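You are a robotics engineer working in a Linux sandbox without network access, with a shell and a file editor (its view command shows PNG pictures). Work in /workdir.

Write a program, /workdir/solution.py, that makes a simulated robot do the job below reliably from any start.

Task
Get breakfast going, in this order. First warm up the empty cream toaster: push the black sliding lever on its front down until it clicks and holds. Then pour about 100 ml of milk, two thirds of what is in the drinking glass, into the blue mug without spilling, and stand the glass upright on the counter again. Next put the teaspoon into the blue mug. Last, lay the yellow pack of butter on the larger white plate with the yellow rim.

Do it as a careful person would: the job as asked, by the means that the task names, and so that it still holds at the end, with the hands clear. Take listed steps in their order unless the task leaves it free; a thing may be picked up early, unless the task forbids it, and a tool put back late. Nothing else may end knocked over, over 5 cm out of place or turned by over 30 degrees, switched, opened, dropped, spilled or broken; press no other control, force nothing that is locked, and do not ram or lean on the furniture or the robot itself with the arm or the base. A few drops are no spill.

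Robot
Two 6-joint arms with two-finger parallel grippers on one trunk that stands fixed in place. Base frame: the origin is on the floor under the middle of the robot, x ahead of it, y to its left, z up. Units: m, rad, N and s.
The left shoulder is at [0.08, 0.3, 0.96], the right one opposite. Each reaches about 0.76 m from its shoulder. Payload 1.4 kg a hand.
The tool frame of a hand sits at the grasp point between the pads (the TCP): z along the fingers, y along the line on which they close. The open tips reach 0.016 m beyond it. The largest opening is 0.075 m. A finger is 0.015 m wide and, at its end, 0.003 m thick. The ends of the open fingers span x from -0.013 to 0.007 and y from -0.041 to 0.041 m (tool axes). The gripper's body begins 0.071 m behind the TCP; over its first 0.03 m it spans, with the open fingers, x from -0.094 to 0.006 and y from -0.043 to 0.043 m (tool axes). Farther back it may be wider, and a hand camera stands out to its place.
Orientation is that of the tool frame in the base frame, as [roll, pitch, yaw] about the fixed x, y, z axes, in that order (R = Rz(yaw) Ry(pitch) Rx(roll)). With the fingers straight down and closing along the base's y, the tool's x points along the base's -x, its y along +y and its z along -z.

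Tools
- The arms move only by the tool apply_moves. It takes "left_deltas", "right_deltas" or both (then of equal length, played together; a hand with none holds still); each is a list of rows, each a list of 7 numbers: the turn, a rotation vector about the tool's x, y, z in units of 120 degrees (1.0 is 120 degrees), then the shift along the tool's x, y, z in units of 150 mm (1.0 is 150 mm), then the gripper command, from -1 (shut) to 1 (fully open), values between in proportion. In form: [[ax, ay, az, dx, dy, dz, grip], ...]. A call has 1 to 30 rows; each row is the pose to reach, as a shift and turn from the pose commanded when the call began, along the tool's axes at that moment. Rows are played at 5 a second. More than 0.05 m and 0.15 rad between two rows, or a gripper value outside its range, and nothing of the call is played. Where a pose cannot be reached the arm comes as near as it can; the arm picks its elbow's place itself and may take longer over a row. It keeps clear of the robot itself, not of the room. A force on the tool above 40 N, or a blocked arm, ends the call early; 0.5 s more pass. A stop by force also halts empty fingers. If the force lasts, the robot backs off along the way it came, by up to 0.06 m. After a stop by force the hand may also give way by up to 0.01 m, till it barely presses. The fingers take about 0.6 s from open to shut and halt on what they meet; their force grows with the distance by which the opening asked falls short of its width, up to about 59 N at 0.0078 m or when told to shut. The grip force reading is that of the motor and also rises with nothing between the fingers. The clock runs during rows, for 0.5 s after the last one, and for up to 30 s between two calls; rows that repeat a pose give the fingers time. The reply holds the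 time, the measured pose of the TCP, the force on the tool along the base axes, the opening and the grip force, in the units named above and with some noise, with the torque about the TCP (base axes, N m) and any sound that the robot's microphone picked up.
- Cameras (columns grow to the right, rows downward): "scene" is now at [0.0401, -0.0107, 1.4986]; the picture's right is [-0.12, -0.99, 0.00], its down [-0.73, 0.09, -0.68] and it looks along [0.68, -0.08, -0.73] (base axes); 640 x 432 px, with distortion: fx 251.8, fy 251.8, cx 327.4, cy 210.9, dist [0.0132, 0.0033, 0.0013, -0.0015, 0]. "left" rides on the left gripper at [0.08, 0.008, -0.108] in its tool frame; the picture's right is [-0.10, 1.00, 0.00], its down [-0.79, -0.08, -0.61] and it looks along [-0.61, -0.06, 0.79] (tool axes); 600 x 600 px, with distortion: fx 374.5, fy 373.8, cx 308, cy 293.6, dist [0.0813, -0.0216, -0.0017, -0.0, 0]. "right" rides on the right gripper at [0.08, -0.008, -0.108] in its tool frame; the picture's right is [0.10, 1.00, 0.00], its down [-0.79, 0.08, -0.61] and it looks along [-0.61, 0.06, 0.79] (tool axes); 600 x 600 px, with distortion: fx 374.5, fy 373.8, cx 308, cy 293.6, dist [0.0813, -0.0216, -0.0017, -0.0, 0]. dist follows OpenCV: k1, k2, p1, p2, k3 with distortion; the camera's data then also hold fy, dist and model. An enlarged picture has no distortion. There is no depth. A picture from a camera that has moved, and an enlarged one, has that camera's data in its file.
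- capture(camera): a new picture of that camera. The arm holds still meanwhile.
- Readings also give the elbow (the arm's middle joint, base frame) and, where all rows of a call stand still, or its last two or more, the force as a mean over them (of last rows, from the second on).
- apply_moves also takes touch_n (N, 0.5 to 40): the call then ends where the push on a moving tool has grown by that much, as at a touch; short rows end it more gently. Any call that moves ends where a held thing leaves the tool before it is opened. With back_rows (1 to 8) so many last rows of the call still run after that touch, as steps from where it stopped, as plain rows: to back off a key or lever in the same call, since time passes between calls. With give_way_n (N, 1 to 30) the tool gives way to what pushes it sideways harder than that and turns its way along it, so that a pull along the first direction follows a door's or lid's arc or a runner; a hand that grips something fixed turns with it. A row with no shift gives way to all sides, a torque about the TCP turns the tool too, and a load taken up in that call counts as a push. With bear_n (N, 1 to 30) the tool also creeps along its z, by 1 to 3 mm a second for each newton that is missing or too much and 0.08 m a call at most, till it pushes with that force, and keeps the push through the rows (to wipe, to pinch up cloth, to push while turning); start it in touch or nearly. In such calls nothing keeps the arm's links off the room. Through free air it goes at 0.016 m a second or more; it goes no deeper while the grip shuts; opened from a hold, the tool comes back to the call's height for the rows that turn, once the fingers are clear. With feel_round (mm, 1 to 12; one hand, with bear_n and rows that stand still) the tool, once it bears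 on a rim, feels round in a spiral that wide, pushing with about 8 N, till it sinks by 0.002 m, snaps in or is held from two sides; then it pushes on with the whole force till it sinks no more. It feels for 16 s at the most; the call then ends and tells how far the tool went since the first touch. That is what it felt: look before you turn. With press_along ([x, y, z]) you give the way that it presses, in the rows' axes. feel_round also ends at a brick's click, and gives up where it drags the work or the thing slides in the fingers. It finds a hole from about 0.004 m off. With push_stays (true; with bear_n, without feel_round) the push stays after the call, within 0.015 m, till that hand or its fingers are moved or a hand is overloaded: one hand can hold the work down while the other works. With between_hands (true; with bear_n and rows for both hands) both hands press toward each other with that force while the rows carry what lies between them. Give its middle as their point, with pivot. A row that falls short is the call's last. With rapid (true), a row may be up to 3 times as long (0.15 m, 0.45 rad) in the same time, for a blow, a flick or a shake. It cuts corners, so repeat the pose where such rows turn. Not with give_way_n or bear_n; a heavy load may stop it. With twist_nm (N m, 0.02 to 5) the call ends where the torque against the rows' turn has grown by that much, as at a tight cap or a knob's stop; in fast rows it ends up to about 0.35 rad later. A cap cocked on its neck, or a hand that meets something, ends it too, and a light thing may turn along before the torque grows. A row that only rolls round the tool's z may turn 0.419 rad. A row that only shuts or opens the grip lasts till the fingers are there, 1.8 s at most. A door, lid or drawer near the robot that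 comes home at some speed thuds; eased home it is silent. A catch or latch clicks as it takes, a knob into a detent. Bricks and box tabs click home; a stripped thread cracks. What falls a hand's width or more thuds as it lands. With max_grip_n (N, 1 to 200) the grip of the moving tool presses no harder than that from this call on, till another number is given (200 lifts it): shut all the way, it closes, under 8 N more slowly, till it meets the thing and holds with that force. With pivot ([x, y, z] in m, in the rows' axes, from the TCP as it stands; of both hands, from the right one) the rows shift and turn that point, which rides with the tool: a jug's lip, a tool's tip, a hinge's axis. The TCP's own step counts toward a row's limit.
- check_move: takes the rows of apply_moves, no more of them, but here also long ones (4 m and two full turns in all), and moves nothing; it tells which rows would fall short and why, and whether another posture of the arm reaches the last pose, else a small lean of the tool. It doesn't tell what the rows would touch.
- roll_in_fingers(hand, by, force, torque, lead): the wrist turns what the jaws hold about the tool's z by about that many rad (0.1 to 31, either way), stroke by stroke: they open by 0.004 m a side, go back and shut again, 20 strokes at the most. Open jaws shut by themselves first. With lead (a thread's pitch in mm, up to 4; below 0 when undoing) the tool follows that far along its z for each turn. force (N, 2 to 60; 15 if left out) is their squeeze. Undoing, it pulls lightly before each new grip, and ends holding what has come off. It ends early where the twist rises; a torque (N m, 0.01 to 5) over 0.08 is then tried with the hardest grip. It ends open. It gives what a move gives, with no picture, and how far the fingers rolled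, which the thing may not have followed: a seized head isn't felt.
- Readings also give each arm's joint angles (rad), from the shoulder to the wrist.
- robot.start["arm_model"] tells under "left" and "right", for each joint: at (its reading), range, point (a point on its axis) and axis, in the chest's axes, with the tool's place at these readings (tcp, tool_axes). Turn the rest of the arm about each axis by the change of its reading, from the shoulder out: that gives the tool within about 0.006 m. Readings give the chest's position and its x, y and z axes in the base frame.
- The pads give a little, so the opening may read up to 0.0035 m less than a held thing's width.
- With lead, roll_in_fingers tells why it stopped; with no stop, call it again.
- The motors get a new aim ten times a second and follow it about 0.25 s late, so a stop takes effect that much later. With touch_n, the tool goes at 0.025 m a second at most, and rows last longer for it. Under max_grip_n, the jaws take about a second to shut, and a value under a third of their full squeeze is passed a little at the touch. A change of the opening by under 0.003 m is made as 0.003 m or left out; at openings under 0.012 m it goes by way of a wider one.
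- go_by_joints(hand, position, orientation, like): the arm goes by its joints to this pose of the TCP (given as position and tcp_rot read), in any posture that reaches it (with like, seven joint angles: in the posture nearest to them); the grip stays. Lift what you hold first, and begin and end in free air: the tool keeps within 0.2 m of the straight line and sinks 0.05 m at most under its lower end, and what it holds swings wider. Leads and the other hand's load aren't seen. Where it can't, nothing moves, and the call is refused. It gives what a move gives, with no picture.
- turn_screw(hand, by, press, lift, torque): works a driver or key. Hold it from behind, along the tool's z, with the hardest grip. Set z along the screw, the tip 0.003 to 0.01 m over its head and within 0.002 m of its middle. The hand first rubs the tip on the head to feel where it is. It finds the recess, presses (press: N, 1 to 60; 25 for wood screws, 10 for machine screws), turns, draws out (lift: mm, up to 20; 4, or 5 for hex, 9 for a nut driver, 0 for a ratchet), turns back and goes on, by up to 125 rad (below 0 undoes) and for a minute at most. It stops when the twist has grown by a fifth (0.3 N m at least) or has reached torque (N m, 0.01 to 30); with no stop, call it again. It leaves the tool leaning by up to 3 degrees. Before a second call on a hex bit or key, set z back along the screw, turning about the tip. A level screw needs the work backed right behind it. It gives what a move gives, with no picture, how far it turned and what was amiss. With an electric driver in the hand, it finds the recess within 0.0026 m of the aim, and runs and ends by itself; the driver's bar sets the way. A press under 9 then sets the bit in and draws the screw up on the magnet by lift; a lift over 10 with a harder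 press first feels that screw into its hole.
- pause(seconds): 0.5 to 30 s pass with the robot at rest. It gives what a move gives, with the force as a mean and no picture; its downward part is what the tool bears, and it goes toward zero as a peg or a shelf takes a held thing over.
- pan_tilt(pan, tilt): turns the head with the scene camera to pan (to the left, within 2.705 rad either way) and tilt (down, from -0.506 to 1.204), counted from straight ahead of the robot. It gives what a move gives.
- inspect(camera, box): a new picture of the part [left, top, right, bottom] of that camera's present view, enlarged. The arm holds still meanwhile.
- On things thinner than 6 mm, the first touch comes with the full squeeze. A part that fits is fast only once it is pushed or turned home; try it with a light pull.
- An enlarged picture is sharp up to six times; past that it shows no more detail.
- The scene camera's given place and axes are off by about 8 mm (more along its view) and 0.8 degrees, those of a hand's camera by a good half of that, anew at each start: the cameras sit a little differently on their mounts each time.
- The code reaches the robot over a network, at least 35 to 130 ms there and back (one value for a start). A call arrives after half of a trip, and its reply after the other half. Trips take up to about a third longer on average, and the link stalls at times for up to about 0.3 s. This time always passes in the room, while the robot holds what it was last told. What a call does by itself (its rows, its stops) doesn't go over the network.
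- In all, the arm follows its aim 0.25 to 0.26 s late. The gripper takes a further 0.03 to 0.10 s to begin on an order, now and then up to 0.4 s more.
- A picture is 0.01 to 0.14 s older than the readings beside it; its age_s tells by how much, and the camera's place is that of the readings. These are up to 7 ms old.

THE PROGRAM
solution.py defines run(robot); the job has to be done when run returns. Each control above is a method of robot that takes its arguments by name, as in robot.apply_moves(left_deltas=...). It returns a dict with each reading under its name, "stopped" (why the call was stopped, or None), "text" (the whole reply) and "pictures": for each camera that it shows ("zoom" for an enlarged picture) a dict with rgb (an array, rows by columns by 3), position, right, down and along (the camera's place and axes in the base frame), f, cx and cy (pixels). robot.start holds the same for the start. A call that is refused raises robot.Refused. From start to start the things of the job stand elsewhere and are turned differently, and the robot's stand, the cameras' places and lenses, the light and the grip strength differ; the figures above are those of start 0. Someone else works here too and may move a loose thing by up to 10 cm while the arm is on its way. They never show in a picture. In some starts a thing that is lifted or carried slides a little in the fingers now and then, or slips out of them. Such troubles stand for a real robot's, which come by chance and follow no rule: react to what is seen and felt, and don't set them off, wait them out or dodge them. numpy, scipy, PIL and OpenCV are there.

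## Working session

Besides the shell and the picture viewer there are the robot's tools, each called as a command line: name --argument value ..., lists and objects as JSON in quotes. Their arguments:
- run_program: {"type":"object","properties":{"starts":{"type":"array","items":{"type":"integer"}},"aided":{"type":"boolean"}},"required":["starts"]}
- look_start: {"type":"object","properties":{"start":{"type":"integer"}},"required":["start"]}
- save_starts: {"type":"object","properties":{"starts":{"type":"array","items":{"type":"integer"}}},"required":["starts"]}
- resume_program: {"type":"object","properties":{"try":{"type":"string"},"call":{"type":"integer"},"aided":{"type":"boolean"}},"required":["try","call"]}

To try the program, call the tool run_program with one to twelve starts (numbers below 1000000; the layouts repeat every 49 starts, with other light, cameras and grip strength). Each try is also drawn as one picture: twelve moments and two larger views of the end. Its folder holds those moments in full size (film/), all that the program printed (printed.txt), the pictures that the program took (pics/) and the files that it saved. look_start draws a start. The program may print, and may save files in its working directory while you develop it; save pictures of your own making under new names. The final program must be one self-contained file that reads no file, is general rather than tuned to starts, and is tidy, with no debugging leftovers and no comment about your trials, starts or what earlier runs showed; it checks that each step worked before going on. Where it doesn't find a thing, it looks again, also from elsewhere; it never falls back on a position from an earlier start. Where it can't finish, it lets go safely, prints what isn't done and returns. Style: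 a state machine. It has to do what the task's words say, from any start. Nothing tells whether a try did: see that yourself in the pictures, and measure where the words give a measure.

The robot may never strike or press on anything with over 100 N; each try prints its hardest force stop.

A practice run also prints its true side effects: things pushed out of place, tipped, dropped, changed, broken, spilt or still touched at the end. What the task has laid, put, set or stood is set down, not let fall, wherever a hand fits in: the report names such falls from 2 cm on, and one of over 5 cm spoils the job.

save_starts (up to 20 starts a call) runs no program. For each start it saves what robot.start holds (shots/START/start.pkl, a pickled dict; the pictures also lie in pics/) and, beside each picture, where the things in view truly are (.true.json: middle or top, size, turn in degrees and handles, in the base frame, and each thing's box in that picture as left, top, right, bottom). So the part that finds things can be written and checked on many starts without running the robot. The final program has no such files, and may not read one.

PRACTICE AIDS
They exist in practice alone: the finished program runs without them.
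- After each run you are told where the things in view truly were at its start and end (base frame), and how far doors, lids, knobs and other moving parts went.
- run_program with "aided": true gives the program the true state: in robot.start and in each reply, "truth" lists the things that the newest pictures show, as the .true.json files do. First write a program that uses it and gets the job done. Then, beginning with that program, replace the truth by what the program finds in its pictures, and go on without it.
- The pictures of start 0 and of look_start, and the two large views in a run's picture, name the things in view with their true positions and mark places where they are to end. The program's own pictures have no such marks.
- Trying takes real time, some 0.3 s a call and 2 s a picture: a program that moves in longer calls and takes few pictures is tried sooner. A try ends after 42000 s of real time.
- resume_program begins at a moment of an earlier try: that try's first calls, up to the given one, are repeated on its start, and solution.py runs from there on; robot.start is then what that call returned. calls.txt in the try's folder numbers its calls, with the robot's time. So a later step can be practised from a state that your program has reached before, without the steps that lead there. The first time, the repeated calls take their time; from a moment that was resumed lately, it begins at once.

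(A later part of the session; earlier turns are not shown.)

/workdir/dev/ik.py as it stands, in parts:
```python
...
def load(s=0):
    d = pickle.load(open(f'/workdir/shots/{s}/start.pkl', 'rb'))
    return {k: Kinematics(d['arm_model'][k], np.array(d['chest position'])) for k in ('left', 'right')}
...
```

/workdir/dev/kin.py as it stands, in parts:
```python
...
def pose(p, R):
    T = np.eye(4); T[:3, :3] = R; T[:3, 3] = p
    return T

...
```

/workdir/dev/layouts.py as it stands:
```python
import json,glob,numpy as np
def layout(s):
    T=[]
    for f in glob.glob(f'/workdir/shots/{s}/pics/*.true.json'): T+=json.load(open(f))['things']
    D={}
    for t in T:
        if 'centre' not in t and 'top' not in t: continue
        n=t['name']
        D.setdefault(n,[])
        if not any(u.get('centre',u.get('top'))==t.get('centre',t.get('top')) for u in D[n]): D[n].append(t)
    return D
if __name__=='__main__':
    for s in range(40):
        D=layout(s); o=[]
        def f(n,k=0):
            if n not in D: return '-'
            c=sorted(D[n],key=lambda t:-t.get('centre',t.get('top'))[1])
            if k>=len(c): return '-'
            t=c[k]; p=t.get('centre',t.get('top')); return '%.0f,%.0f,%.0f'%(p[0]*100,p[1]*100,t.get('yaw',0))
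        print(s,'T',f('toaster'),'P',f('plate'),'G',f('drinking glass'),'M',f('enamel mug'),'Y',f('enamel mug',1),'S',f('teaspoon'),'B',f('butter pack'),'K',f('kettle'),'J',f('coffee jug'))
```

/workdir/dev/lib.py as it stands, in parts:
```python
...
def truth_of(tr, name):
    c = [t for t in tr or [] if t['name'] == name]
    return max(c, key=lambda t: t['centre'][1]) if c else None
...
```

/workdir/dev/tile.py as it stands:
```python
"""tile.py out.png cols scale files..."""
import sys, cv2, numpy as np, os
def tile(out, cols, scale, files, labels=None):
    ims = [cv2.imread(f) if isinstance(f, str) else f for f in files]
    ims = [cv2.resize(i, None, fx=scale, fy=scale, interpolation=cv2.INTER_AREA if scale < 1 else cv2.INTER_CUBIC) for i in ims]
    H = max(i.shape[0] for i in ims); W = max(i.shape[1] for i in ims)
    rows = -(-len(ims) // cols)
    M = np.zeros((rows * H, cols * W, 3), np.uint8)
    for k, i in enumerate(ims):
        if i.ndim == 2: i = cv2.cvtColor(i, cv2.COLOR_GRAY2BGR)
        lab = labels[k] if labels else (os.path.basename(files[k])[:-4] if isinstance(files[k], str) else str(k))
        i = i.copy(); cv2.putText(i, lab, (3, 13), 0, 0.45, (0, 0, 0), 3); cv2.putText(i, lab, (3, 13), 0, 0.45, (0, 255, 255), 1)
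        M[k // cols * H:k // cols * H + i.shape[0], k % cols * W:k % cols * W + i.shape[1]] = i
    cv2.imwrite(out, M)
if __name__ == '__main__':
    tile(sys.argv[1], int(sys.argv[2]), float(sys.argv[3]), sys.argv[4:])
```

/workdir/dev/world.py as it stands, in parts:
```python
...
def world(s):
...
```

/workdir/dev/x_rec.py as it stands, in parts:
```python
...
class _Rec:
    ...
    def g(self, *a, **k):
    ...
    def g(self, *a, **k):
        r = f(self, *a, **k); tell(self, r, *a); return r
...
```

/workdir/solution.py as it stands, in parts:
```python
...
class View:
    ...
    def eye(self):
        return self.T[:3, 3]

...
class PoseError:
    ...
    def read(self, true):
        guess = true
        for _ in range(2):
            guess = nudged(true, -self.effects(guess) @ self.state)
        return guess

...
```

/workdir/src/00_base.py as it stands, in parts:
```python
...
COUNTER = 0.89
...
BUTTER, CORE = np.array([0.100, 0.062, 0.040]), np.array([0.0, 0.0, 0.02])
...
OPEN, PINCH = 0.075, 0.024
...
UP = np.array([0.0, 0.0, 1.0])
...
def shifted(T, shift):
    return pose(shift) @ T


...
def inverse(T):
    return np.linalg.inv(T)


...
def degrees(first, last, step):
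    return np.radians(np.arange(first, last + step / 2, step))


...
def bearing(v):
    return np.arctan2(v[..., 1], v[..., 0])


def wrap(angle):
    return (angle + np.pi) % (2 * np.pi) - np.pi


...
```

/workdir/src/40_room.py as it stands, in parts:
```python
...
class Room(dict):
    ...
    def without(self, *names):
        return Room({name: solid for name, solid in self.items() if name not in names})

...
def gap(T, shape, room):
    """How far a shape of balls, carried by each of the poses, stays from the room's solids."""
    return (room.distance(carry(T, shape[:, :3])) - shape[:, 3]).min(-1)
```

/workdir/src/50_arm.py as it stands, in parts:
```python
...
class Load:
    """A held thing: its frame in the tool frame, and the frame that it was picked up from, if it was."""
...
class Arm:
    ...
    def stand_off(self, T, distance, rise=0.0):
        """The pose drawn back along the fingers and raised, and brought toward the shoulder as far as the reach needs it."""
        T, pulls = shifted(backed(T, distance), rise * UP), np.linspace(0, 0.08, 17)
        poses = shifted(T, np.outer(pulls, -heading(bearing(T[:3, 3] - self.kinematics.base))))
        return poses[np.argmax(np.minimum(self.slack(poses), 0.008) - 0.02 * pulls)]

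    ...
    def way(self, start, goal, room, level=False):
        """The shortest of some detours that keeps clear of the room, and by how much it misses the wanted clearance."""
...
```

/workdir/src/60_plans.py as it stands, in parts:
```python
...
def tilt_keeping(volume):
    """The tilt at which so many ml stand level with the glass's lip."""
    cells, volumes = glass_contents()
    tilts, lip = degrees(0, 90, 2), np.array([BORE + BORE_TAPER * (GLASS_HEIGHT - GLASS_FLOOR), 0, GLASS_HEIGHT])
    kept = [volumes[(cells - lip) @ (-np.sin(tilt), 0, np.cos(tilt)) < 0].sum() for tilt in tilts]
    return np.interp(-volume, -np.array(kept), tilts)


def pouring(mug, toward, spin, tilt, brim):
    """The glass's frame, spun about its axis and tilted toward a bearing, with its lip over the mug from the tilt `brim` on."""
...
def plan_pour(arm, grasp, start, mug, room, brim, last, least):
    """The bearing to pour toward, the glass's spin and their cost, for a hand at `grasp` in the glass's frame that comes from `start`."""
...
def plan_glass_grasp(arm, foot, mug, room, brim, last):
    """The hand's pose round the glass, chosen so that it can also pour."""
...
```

```bash
cd /workdir; cat > /tmp/t90.py <<'E'
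import sys; sys.path.insert(0,'/workdir/dev')
from world import *
from multiprocessing import Pool
vol=150; brim,last=tilt_keeping(vol),tilt_keeping(vol/3)+0.052
def one(s):
    w=world(s); t0=time.time(); arm=w.right
    try:
        room=w.room.without('glass'); G=plan_glass_grasp(arm,w.glass,w.mug,room,brim,last); g=shifted(G,-w.glass)
        start=shifted(G,0.035*UP); arm.opening=0.066
        arm.load=Load('glass',inverse(g),pose(w.glass))
        tw,sp,c=plan_pour(arm,g,start,w.mug,room,brim,last,0.002)
        goal=pouring(w.mug,tw,sp,0,brim)@g
        path,spare=arm.way(start,goal,room,True)
        feet=(path@arm.load.frame)[:,:3,3]; k=w.plate[0]-0.58
        so=arm.stand_off(G,0.11,0.03)
        return '%2d grasp az %4.0f dip %.0f h %.3f gap %.3f | toward %4.0f aside %3.0f cost %.2f | top %3.0f minx %3.0f len %3.0f spare %3.0f  %.1fs'%(s,np.degrees(bearing(G[:3,2])),np.degrees(np.arcsin(-G[2,2])),g[2,3],arm.gap(G,room,OPEN),np.degrees(tw),np.degrees(wrap(sp+bearing(g[:3,2]))),c,1000*(feet[:,2].max()-COUNTER),1000*(feet[:,0].min()-k-0.44),1000*np.linalg.norm(np.diff(feet,axis=0),axis=1).sum(),1000*spare,time.time()-t0)
    except Trouble as e: return '%d %s'%(s,e)
if __name__=='__main__':
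    with Pool(4) as p:
        for r in p.imap(one,range(40)): print(r)
E
nproc; OMP_NUM_THREADS=1 python3 /tmp/t90.py
```

```text
2
 0 grasp az   10 dip 34 h 0.056 gap 0.022 | toward  -90 aside  30 cost 0.17 | top  35 minx 134 len  36 spare   3  0.8s
 1 grasp az    6 dip 34 h 0.056 gap 0.029 | toward -100 aside  30 cost 0.22 | top  35 minx 111 len 101 spare   3  0.6s
 2 grasp az   12 dip 34 h 0.056 gap 0.029 | toward  -80 aside  30 cost 0.21 | top  35 minx  38 len 112 spare   3  1.0s
 3 grasp az   10 dip 34 h 0.056 gap 0.029 | toward  -90 aside  30 cost 0.24 | top  35 minx  80 len 143 spare   3  1.0s
 4 grasp az    5 dip 34 h 0.056 gap 0.029 | toward   70 aside -35 cost 0.28 | top  35 minx   6 len 341 spare   2  1.2s
 5 grasp az    5 dip 34 h 0.056 gap 0.027 | toward  -90 aside  30 cost 0.16 | top  35 minx 119 len  30 spare   3  0.4s
 6 grasp az   -2 dip 34 h 0.056 gap 0.018 | toward  -90 aside  30 cost 0.13 | top  35 minx 119 len  16 spare   3  0.9s
 7 grasp az    5 dip 28 h 0.056 gap 0.013 | toward   70 aside -60 cost 0.51 | top  35 minx  11 len 262 spare   2  0.7s
 8 grasp az   -1 dip 34 h 0.056 gap 0.029 | toward -100 aside  30 cost 0.21 | top  35 minx  80 len  95 spare   3  0.6s
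 9 grasp az    6 dip 34 h 0.056 gap 0.029 | toward -100 aside  35 cost 0.29 | top  35 minx 112 len 148 spare   3  0.8s
10 grasp az   -4 dip 34 h 0.056 gap 0.029 | toward -100 aside  40 cost 0.26 | top  35 minx 116 len  45 spare   3  0.6s
11 grasp az   -1 dip 34 h 0.056 gap 0.026 | toward   60 aside -30 cost 0.24 | top  35 minx -49 len 385 spare   0  1.8s
12 grasp az   11 dip 34 h 0.056 gap 0.024 | toward  -80 aside  35 cost 0.20 | top  35 minx 133 len  41 spare   3  0.7s
13 grasp az  -11 dip 34 h 0.068 gap 0.012 | toward  -60 aside  30 cost 0.18 | top  75 minx   1 len 292 spare   1  0.4s
14 grasp az   -0 dip 34 h 0.056 gap 0.019 | toward  -80 aside  30 cost 0.12 | top  35 minx  69 len  19 spare   3  1.1s
15 grasp az    5 dip 34 h 0.056 gap 0.029 | toward -100 aside  35 cost 0.30 | top  35 minx  75 len 137 spare   3  1.0s
16 grasp az   11 dip 28 h 0.056 gap 0.013 | toward  -60 aside  70 cost 0.61 | top  35 minx  49 len  89 spare   3  0.2s
17 grasp az   18 dip 34 h 0.056 gap 0.029 | toward  -90 aside  35 cost 0.33 | top  35 minx  40 len 181 spare   3  0.3s
18 grasp az   -5 dip 40 h 0.056 gap 0.010 | toward  -60 aside  30 cost 0.18 | top  75 minx  -9 len 292 spare   3  0.5s
19 grasp az    9 dip 34 h 0.056 gap 0.029 | toward  -90 aside  40 cost 0.35 | top  35 minx 119 len 103 spare   3  0.8s
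20 grasp az    0 dip 34 h 0.056 gap 0.019 | toward  -90 aside  30 cost 0.19 | top  35 minx  78 len  86 spare   3  1.1s
21 grasp az   10 dip 34 h 0.056 gap 0.029 | toward -100 aside  40 cost 0.36 | top  35 minx 162 len 156 spare   3  0.9s
22 grasp az    6 dip 34 h 0.056 gap 0.027 | toward  -80 aside  30 cost 0.15 | top  35 minx  63 len  46 spare   3  0.7s
23 grasp az   12 dip 34 h 0.056 gap 0.029 | toward  -80 aside  30 cost 0.21 | top  35 minx  34 len 122 spare   3  1.0s
24 grasp az    6 dip 28 h 0.056 gap 0.013 | toward  -70 aside  60 cost 0.51 | top  35 minx  53 len 199 spare   1  0.6s
25 grasp az   16 dip 34 h 0.056 gap 0.029 | toward  -90 aside  30 cost 0.26 | top  35 minx 118 len 155 spare   3  0.7s
26 grasp az   10 dip 34 h 0.056 gap 0.029 | toward  -80 aside  30 cost 0.21 | top  35 minx  68 len 124 spare   3  1.1s
27 grasp az   17 dip 34 h 0.056 gap 0.027 | toward  -80 aside  30 cost 0.25 | top  35 minx  64 len 158 spare   3  0.9s
28 grasp az   12 dip 34 h 0.056 gap 0.025 | toward  -80 aside  30 cost 0.18 | top  35 minx  62 len 109 spare   3  1.0s
29 grasp az   16 dip 34 h 0.056 gap 0.029 | toward  -80 aside  30 cost 0.23 | top  35 minx  70 len 135 spare   3  0.4s
30 grasp az   16 dip 34 h 0.056 gap 0.029 | toward   70 aside -30 cost 0.27 | top 115 minx  33 len 468 spare   2  1.3s
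31 grasp az    9 dip 34 h 0.056 gap 0.029 | toward   50 aside -30 cost 0.28 | top 115 minx -30 len 529 spare   2  1.5s
32 grasp az   10 dip 34 h 0.056 gap 0.029 | toward   80 aside -35 cost 0.30 | top  35 minx  28 len 418 spare   0  1.4s
33 grasp az    8 dip 34 h 0.056 gap 0.029 | toward  -80 aside  30 cost 0.16 | top  35 minx  72 len  43 spare   3  0.8s
34 grasp az   10 dip 34 h 0.056 gap 0.029 | toward   60 aside -30 cost 0.28 | top 115 minx -12 len 508 spare   1  1.2s
35 grasp az  -14 dip 34 h 0.056 gap 0.019 | toward  -80 aside  30 cost 0.11 | top  35 minx  68 len  36 spare   3  0.9s
36 grasp az   15 dip 34 h 0.056 gap 0.029 | toward   70 aside -30 cost 0.26 | top 115 minx  30 len 475 spare   2  1.3s
37 grasp az    3 dip 34 h 0.056 gap 0.018 | toward  -70 aside  30 cost 0.17 | top  35 minx  12 len 101 spare   1  0.9s
38 grasp az   11 dip 34 h 0.056 gap 0.029 | toward  -90 aside  30 cost 0.26 | top  35 minx  82 len 173 spare   3  0.7s
39 grasp az   11 dip 34 h 0.056 gap 0.029 | toward -100 aside  30 cost 0.31 | top  35 minx  38 len 177 spare   3  0.4s
```

```bash
cd /workdir; cat > dev/again.py <<'E'
"""again.py RUN FIRST LAST side [pieces]: solution.py that replays calls FIRST..LAST of a run in pieces, with pictures and truth."""
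import sys, pickle
run,a,b,side=sys.argv[1],int(sys.argv[2]),int(sys.argv[3]),sys.argv[4]; piece=int(sys.argv[5]) if len(sys.argv)>5 else 30
calls=[(c['n'],c['name'],c['kw']) for c in pickle.load(open(f'/workdir/runs/{run}/calls.pkl','rb')) if a<=c['n']<=b and c['name']=='apply_moves']
src=f'''
import pickle, numpy as np, cv2
from scipy.spatial.transform import Rotation as Ro
CALLS={calls!r}
def T(r):
    M=np.eye(4); M[:3,:3]=Ro.from_rotvec(np.radians(120)*np.array(r[:3])).as_matrix(); M[:3,3]=0.15*np.array(r[3:6]); return M
def run(robot):
    log=[]
    def shot(n,r):
        p=robot.capture(camera="{side}"); s=robot.capture(camera="scene")["pictures"]["scene"]
        x=np.array(r["{side}_position"])-s["position"]; u=s["cx"]+s["f"]*(x@s["right"])/(x@s["along"]); v=s["cy"]+s["f"]*(x@s["down"])/(x@s["along"])
        z=robot.inspect(camera="scene",box=[int(u-55),int(v-37),int(u+55),int(v+37)])
        log.append(dict(n=n,pic=p["pictures"]["{side}"],zoom=z["pictures"]["zoom"],truth=p.get("truth"),ztruth=z.get("truth"),text=r["text"]))
    shot(0,robot.start)
    for n,name,kw in CALLS:
        key="{side}_deltas"; rows=kw[key]; base=np.eye(4)
        for i in range(0,len(rows),{piece}):
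            part=[]
            for r in rows[i:i+{piece}]:
                M=np.linalg.inv(base)@T(r); part.append([*map(float,Ro.from_matrix(M[:3,:3]).as_rotvec()/np.radians(120)),*map(float,M[:3,3]/0.15),r[6]])
            base=T(rows[i:i+{piece}][-1]); r=robot.apply_moves(**{{**kw,key:part}}); shot(n,r)
            print(n,np.round(r["{side}_position"],3),r["{side}_opening"],r["stopped"] or "")
            if r["stopped"]: break
    pickle.dump(log,open("log.pkl","wb"))
'''
open('/workdir/solution.py','w').write(src)
E
python3 dev/again.py 022_start20 57 59 right 4; python3 -c "import ast;ast.parse(open('/workdir/solution.py').read())"; echo ok
```

```text
ok
```

resume_program --try "022_start20" --call 54 --aided true

```text
start 20: the program ran to its end; ended at 102 s after 31 calls; force stops 0; side effects: water glass tipped; spilled 149 ml or g; something was spilt; picture: runs/023_start20/film.png
truly, at the start (base frame, m): toaster lever middle [0.761, 0.198, 1.016], slid to -0.0 (shut 0.0, open 0.076); drinking glass middle [0.595, -0.201, 0.945], turned -91.0 degrees; enamel mug middle [0.501, -0.318, 0.93], turned 149.0 degrees; teaspoon middle [0.514, 0.175, 0.897], turned -158.0 degrees; butter pack middle [0.561, 0.295, 0.91], turned -8.0 degrees; plate middle [0.58, -0.02, 0.899], turned 0.0 degrees; toaster browning dial middle [0.655, 0.157, 0.928], turned to 100.0 degrees (shut 0.0, open 250.0); cutlery drawer middle [0.681, 0.108, 0.724], slid to 0.0 (shut 0.0, open 0.359); mint tea box middle [0.664, -0.288, 0.727], turned -88.0 degrees; enamel mug middle [0.543, -0.624, 0.93], turned 160.0 degrees; ginger tea box middle [0.665, -0.432, 0.727], turned -88.0 degrees; toaster middle [0.792, 0.201, 0.985], turned -84.0 degrees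; kettle switch middle [0.707, -0.163, 0.928], turned to 0.0 degrees (shut 0.0, open 14.0); tea drawer middle [0.681, -0.435, 0.724], slid to 0.0 (shut 0.0, open 0.359)
truly, at the end (base frame, m): toaster lever middle [0.761, 0.198, 0.941], slid to 0.0754 (shut 0.0, open 0.076); drinking glass middle [0.65, -0.279, 0.923], turned -111.0 degrees; enamel mug middle [0.501, -0.318, 0.93], turned 149.0 degrees; teaspoon middle [0.514, 0.175, 0.897], turned -158.0 degrees; butter pack middle [0.561, 0.295, 0.91], turned -8.0 degrees; plate middle [0.58, -0.02, 0.899], turned 0.0 degrees; kettle switch middle [0.707, -0.163, 0.928], turned to 0.0 degrees (shut 0.0, open 14.0); kettle lid middle [0.814, -0.136, 1.105], turned to -0.0 degrees (shut 0.0, open 82.0); kettle middle [0.807, -0.163, 1.004], turned -104.0 degrees; coffee jug middle [0.742, -0.497, 0.996], turned 176.0 degrees; kettle base middle [0.814, -0.133, 0.901], turned -104.0 degrees; coffee machine lid middle [0.808, -0.501, 1.196], turned to -0.0 degrees (shut 0.0, open 100.0); coffee machine middle [0.802, -0.501, 1.037], turned -94.0 degrees; coffee machine switch middle [0.681, -0.551, 0.908], turned to -7.0 degrees (shut -7.0, open 7.0); enamel mug middle [0.543, -0.624, 0.93], turned 160.0 degrees; tea drawer middle [0.681, -0.435, 0.724], slid to 0.0 (shut 0.0, open 0.359)
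truly, parts that move: toaster lever slides from 0 (shut) to 76 (open) mm: -0 at the start, -0 to 75.7 on the way, 75.4 at the end; toaster browning dial turns from 0 (shut) to 250 (open) degrees: 100 at the start, 100 to 100 on the way, 100 at the end; cutlery drawer slides from 0 (shut) to 359 (open) mm: 0 at the start, 0 to 0 on the way, 0 at the end; kettle switch turns from 0 (shut) to 14 (open) degrees: 0 at the start, 0 to 0 on the way, 0 at the end; tea drawer slides from 0 (shut) to 359 (open) mm: 0 at the start, 0 to 0 on the way, 0 at the end; kettle lid turns from 0 (shut) to 82 (open) degrees: -0 at the start, -0 to -0 on the way, -0 at the end; coffee machine switch turns from -7 (shut) to 7 (open) degrees: -7 at the start, -7 to -7 on the way, -7 at the end; coffee machine lid turns from 0 (shut) to 100 (open) degrees: -0 at the start, -0 to -0 on the way, -0 at the end
57 [ 0.603 -0.204  0.928] 0.0675 
57 [ 0.599 -0.205  0.93 ] 0.0675 
57 [ 0.598 -0.205  0.936] 0.0675 
57 [ 0.6   -0.204  0.946] 0.0672 
59 [ 0.587 -0.219  0.969] 0.0672 
59 [ 0.572 -0.239  1.015] 0.0672 
59 [ 0.575 -0.253  1.083] 0.0342 stopped in row 3 (right hand): the held thing left the tool; the commanded pose is now the measured one
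```

```bash
cd /workdir; cat > /tmp/t91.py <<'E'
import sys; sys.path.insert(0,'/workdir/dev')
from lib import *
import re
L=load(sys.argv[1]); name=sys.argv[2]; side=sys.argv[3]; ims=[]
for e in L:
    t=truth_of((e['truth'] or [])+(e['ztruth'] or []),name); p=re.search(side+r'_position: (\[.*?\])',e['text'])
    print(e['n'],p and p.group(1),t and {k:t[k] for k in t if k not in('name','box','size')})
    ims.append(np.vstack([cv2.resize(e['pic']['rgb'][:,:,::-1],(320,320),interpolation=cv2.INTER_AREA),cv2.resize(e['zoom']['rgb'][:,:,::-1],(320,218),interpolation=cv2.INTER_AREA)]))
ims+=[0*ims[0]]*(-len(ims)%4)
cv2.imwrite('/tmp/a.png',np.vstack([np.hstack(ims[i:i+4]) for i in range(0,len(ims),4)]))
E
python3 /tmp/t91.py 023_start20 "drinking glass" right
```

```text
0 [0.6042, -0.204, 0.9269] {'centre': [0.595, -0.201, 0.945], 'yaw': -91.0, 'tilt': 0, 'foot_top_z': [0.89, 1.0]}
57 [0.603, -0.2044, 0.9278] {'centre': [0.594, -0.201, 0.945], 'yaw': -91.0, 'tilt': 1, 'foot_top_z': [0.89, 1.001]}
57 [0.5992, -0.2052, 0.9298] {'centre': [0.59, -0.202, 0.946], 'yaw': -91.0, 'tilt': 2, 'foot_top_z': [0.889, 1.003]}
57 [0.5979, -0.2054, 0.9358] {'centre': [0.589, -0.202, 0.952], 'yaw': -91.0, 'tilt': 3, 'foot_top_z': [0.895, 1.009]}
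57 [0.5997, -0.2041, 0.9461] {'centre': [0.59, -0.202, 0.962], 'yaw': -94.0, 'tilt': 1, 'foot_top_z': [0.906, 1.019]}
59 [0.5869, -0.2194, 0.969] {'centre': [0.577, -0.216, 0.985], 'yaw': -94.0, 'tilt': 3, 'foot_top_z': [0.928, 1.042]}
59 [0.5724, -0.2393, 1.0154] {'centre': [0.563, -0.236, 1.032], 'yaw': -94.0, 'tilt': 3, 'foot_top_z': [0.974, 1.089]}
59 [0.5748, -0.2526, 1.0829] {'centre': [0.653, -0.272, 0.923], 'yaw': -111.0, 'tilt': 88, 'foot_top_z': [0.884, 0.961]}
```

View /tmp/a.png

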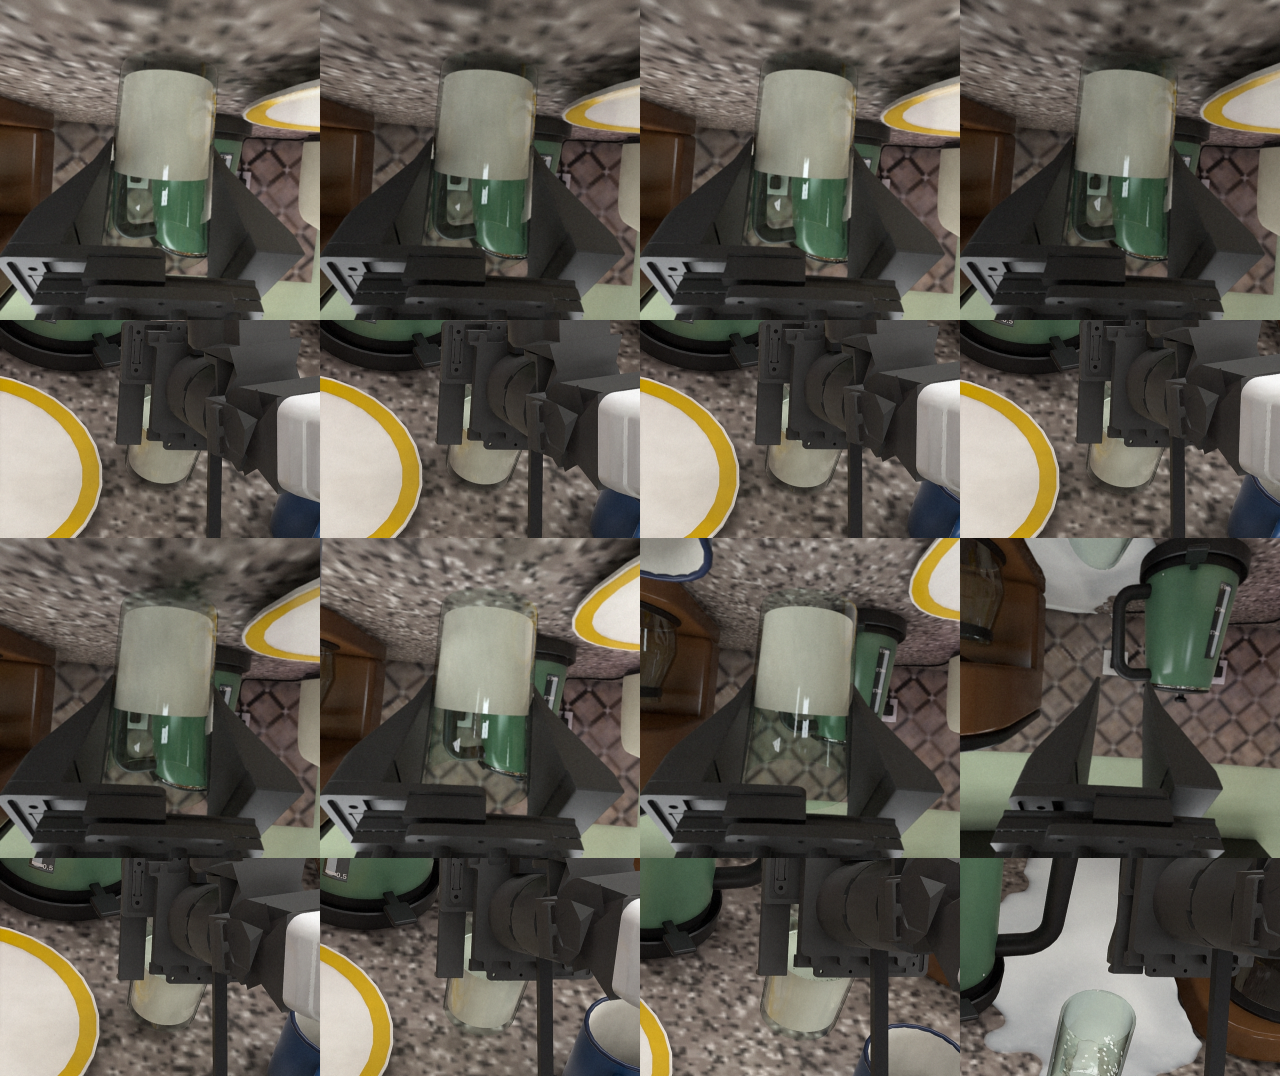

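```bash
cd /workdir
python3 dev/again.py 022_start7 211 227 left 9; echo ok
```

```text
ok
```

resume_program --try "022_start7" --call 209 --aided true

```text
start 7: the program ran to its end; ended at 432 s after 79 calls; force stops 1, the hardest at 40 N; side effects: toast plate was pushed out of place; butter block is still touched; picture: runs/024_start7/film.png
truly, at the start (base frame, m): toaster lever middle [0.811, 0.148, 1.016], slid to -0.0 (shut 0.0, open 0.076); drinking glass middle [0.551, -0.257, 0.945], turned 114.0 degrees; enamel mug middle [0.68, -0.337, 0.93], turned -69.0 degrees; teaspoon middle [0.562, 0.102, 0.897], turned -15.0 degrees; butter pack middle [0.561, 0.298, 0.91], turned -142.0 degrees; plate middle [0.63, -0.07, 0.899], turned 0.0 degrees; toaster browning dial middle [0.705, 0.107, 0.928], turned to 100.0 degrees (shut 0.0, open 250.0); kettle switch middle [0.757, -0.213, 0.928], turned to 0.0 degrees (shut 0.0, open 14.0); tea drawer middle [0.731, -0.485, 0.724], slid to 0.0 (shut 0.0, open 0.359); enamel mug middle [0.593, -0.674, 0.93], turned 160.0 degrees; cutlery drawer middle [0.731, 0.058, 0.724], slid to 0.0 (shut 0.0, open 0.359)
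truly, at the end (base frame, m): toaster lever middle [0.812, 0.147, 1.016], slid to -0.0 (shut 0.0, open 0.076); drinking glass middle [0.532, -0.293, 0.945], turned 105.0 degrees; enamel mug middle [0.68, -0.337, 0.93], turned -69.0 degrees; teaspoon middle [0.658, -0.323, 0.949], turned -20.0 degrees; butter pack middle [0.691, -0.053, 0.935], turned 158.0 degrees; plate middle [0.611, -0.17, 0.899], turned -17.0 degrees; kettle switch middle [0.757, -0.213, 0.928], turned to 0.0 degrees (shut 0.0, open 14.0); cutlery drawer middle [0.731, 0.058, 0.724], slid to 0.0 (shut 0.0, open 0.359); kettle base middle [0.864, -0.183, 0.901], turned -104.0 degrees; toaster middle [0.843, 0.151, 0.985], turned -84.0 degrees; kettle middle [0.857, -0.213, 1.004], turned -104.0 degrees; kettle lid middle [0.864, -0.186, 1.105], turned to -0.0 degrees (shut 0.0, open 82.0); enamel mug middle [0.593, -0.674, 0.93], turned 160.0 degrees
truly, parts that move: toaster lever slides from 0 (shut) to 76 (open) mm: -0 at the start, -0 to 75.7 on the way, -0 at the end; toaster browning dial turns from 0 (shut) to 250 (open) degrees: 100 at the start, 99.9 to 100 on the way, 99.9 at the end; kettle switch turns from 0 (shut) to 14 (open) degrees: 0 at the start, 0 to 0 on the way, 0 at the end; tea drawer slides from 0 (shut) to 359 (open) mm: 0 at the start, 0 to 0 on the way, 0 at the end; cutlery drawer slides from 0 (shut) to 359 (open) mm: 0 at the start, 0 to 0 on the way, 0 at the end; kettle lid turns from 0 (shut) to 82 (open) degrees: -0 at the start, -0 to -0 on the way, -0 at the end; coffee machine switch turns from -7 (shut) to 7 (open) degrees: -7 at the start, -7 to -7 on the way, -7 at the end; coffee machine lid turns from 0 (shut) to 100 (open) degrees: -0 at the start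, -0 to -0 on the way, -0 at the end
211 [0.515 0.266 0.957] 0.075 
213 [0.53  0.268 0.956] 0.075 
214 [0.531 0.268 0.956] 0.075 
215 [0.531 0.268 0.956] 0.075 
216 [0.56  0.289 0.933] 0.075 
216 [0.559 0.296 0.921] 0.075 
218 [0.557 0.299 0.919] 0.075 
219 [0.556 0.299 0.92 ] 0.075 
220 [0.557 0.299 0.92 ] 0.075 
221 [0.557 0.299 0.92 ] 0.075 
222 [0.557 0.298 0.92 ] 0.0651 
224 [0.551 0.301 0.936] 0.0638 
224 [0.551 0.301 0.936] 0.0638 
226 [0.558 0.221 0.946] 0.0638 
226 [0.582 0.124 0.978] 0.0626 
226 [0.582 0.124 0.978] 0.0626 
227 [0.602 0.056 0.98 ] 0.063 
227 [ 0.644 -0.051  0.971] 0.0632 
227 [ 0.644 -0.051  0.971] 0.0632
```

```bash
cd /workdir; sed -i 's/^L=load(sys.argv\[1\]);/L=load(sys.argv[1]); L=[L[i] for i in eval(sys.argv[4])] if len(sys.argv)>4 else L;/' /tmp/t91.py; python3 /tmp/t91.py 024_start7 "butter pack" left "[0,4,5,6,10,11,13,15]"
```

```text
0 [0.4802, 0.2433, 0.9853] {'centre': [0.561, 0.298, 0.91], 'yaw': -142.0, 'tilt': 0, 'foot_top_z': [0.89, 0.93]}
215 [0.5311, 0.2684, 0.9558] {'centre': [0.578, 0.307, 0.91], 'yaw': -132.0, 'tilt': 0, 'foot_top_z': [0.89, 0.93]}
216 [0.5599, 0.2892, 0.9333] {'centre': [0.594, 0.334, 0.91], 'yaw': -115.0, 'tilt': 0, 'foot_top_z': [0.89, 0.93]}
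216 [0.5586, 0.2963, 0.9206] {'centre': [0.592, 0.339, 0.91], 'yaw': -117.0, 'tilt': 0, 'foot_top_z': [0.89, 0.93]}
221 [0.5571, 0.2989, 0.9202] {'centre': [0.591, 0.341, 0.91], 'yaw': -120.0, 'tilt': 0, 'foot_top_z': [0.89, 0.93]}
222 [0.5573, 0.298, 0.92] {'centre': [0.59, 0.342, 0.91], 'yaw': -122.0, 'tilt': 0, 'foot_top_z': [0.89, 0.93]}
224 [0.5507, 0.301, 0.936] {'centre': [0.585, 0.345, 0.918], 'yaw': -124.0, 'tilt': 11, 'foot_top_z': [0.886, 0.949]}
226 [0.5821, 0.1242, 0.9775] {'centre': [0.63, 0.142, 0.939], 'yaw': -167.0, 'tilt': 37, 'foot_top_z': [0.89, 0.988]}
```

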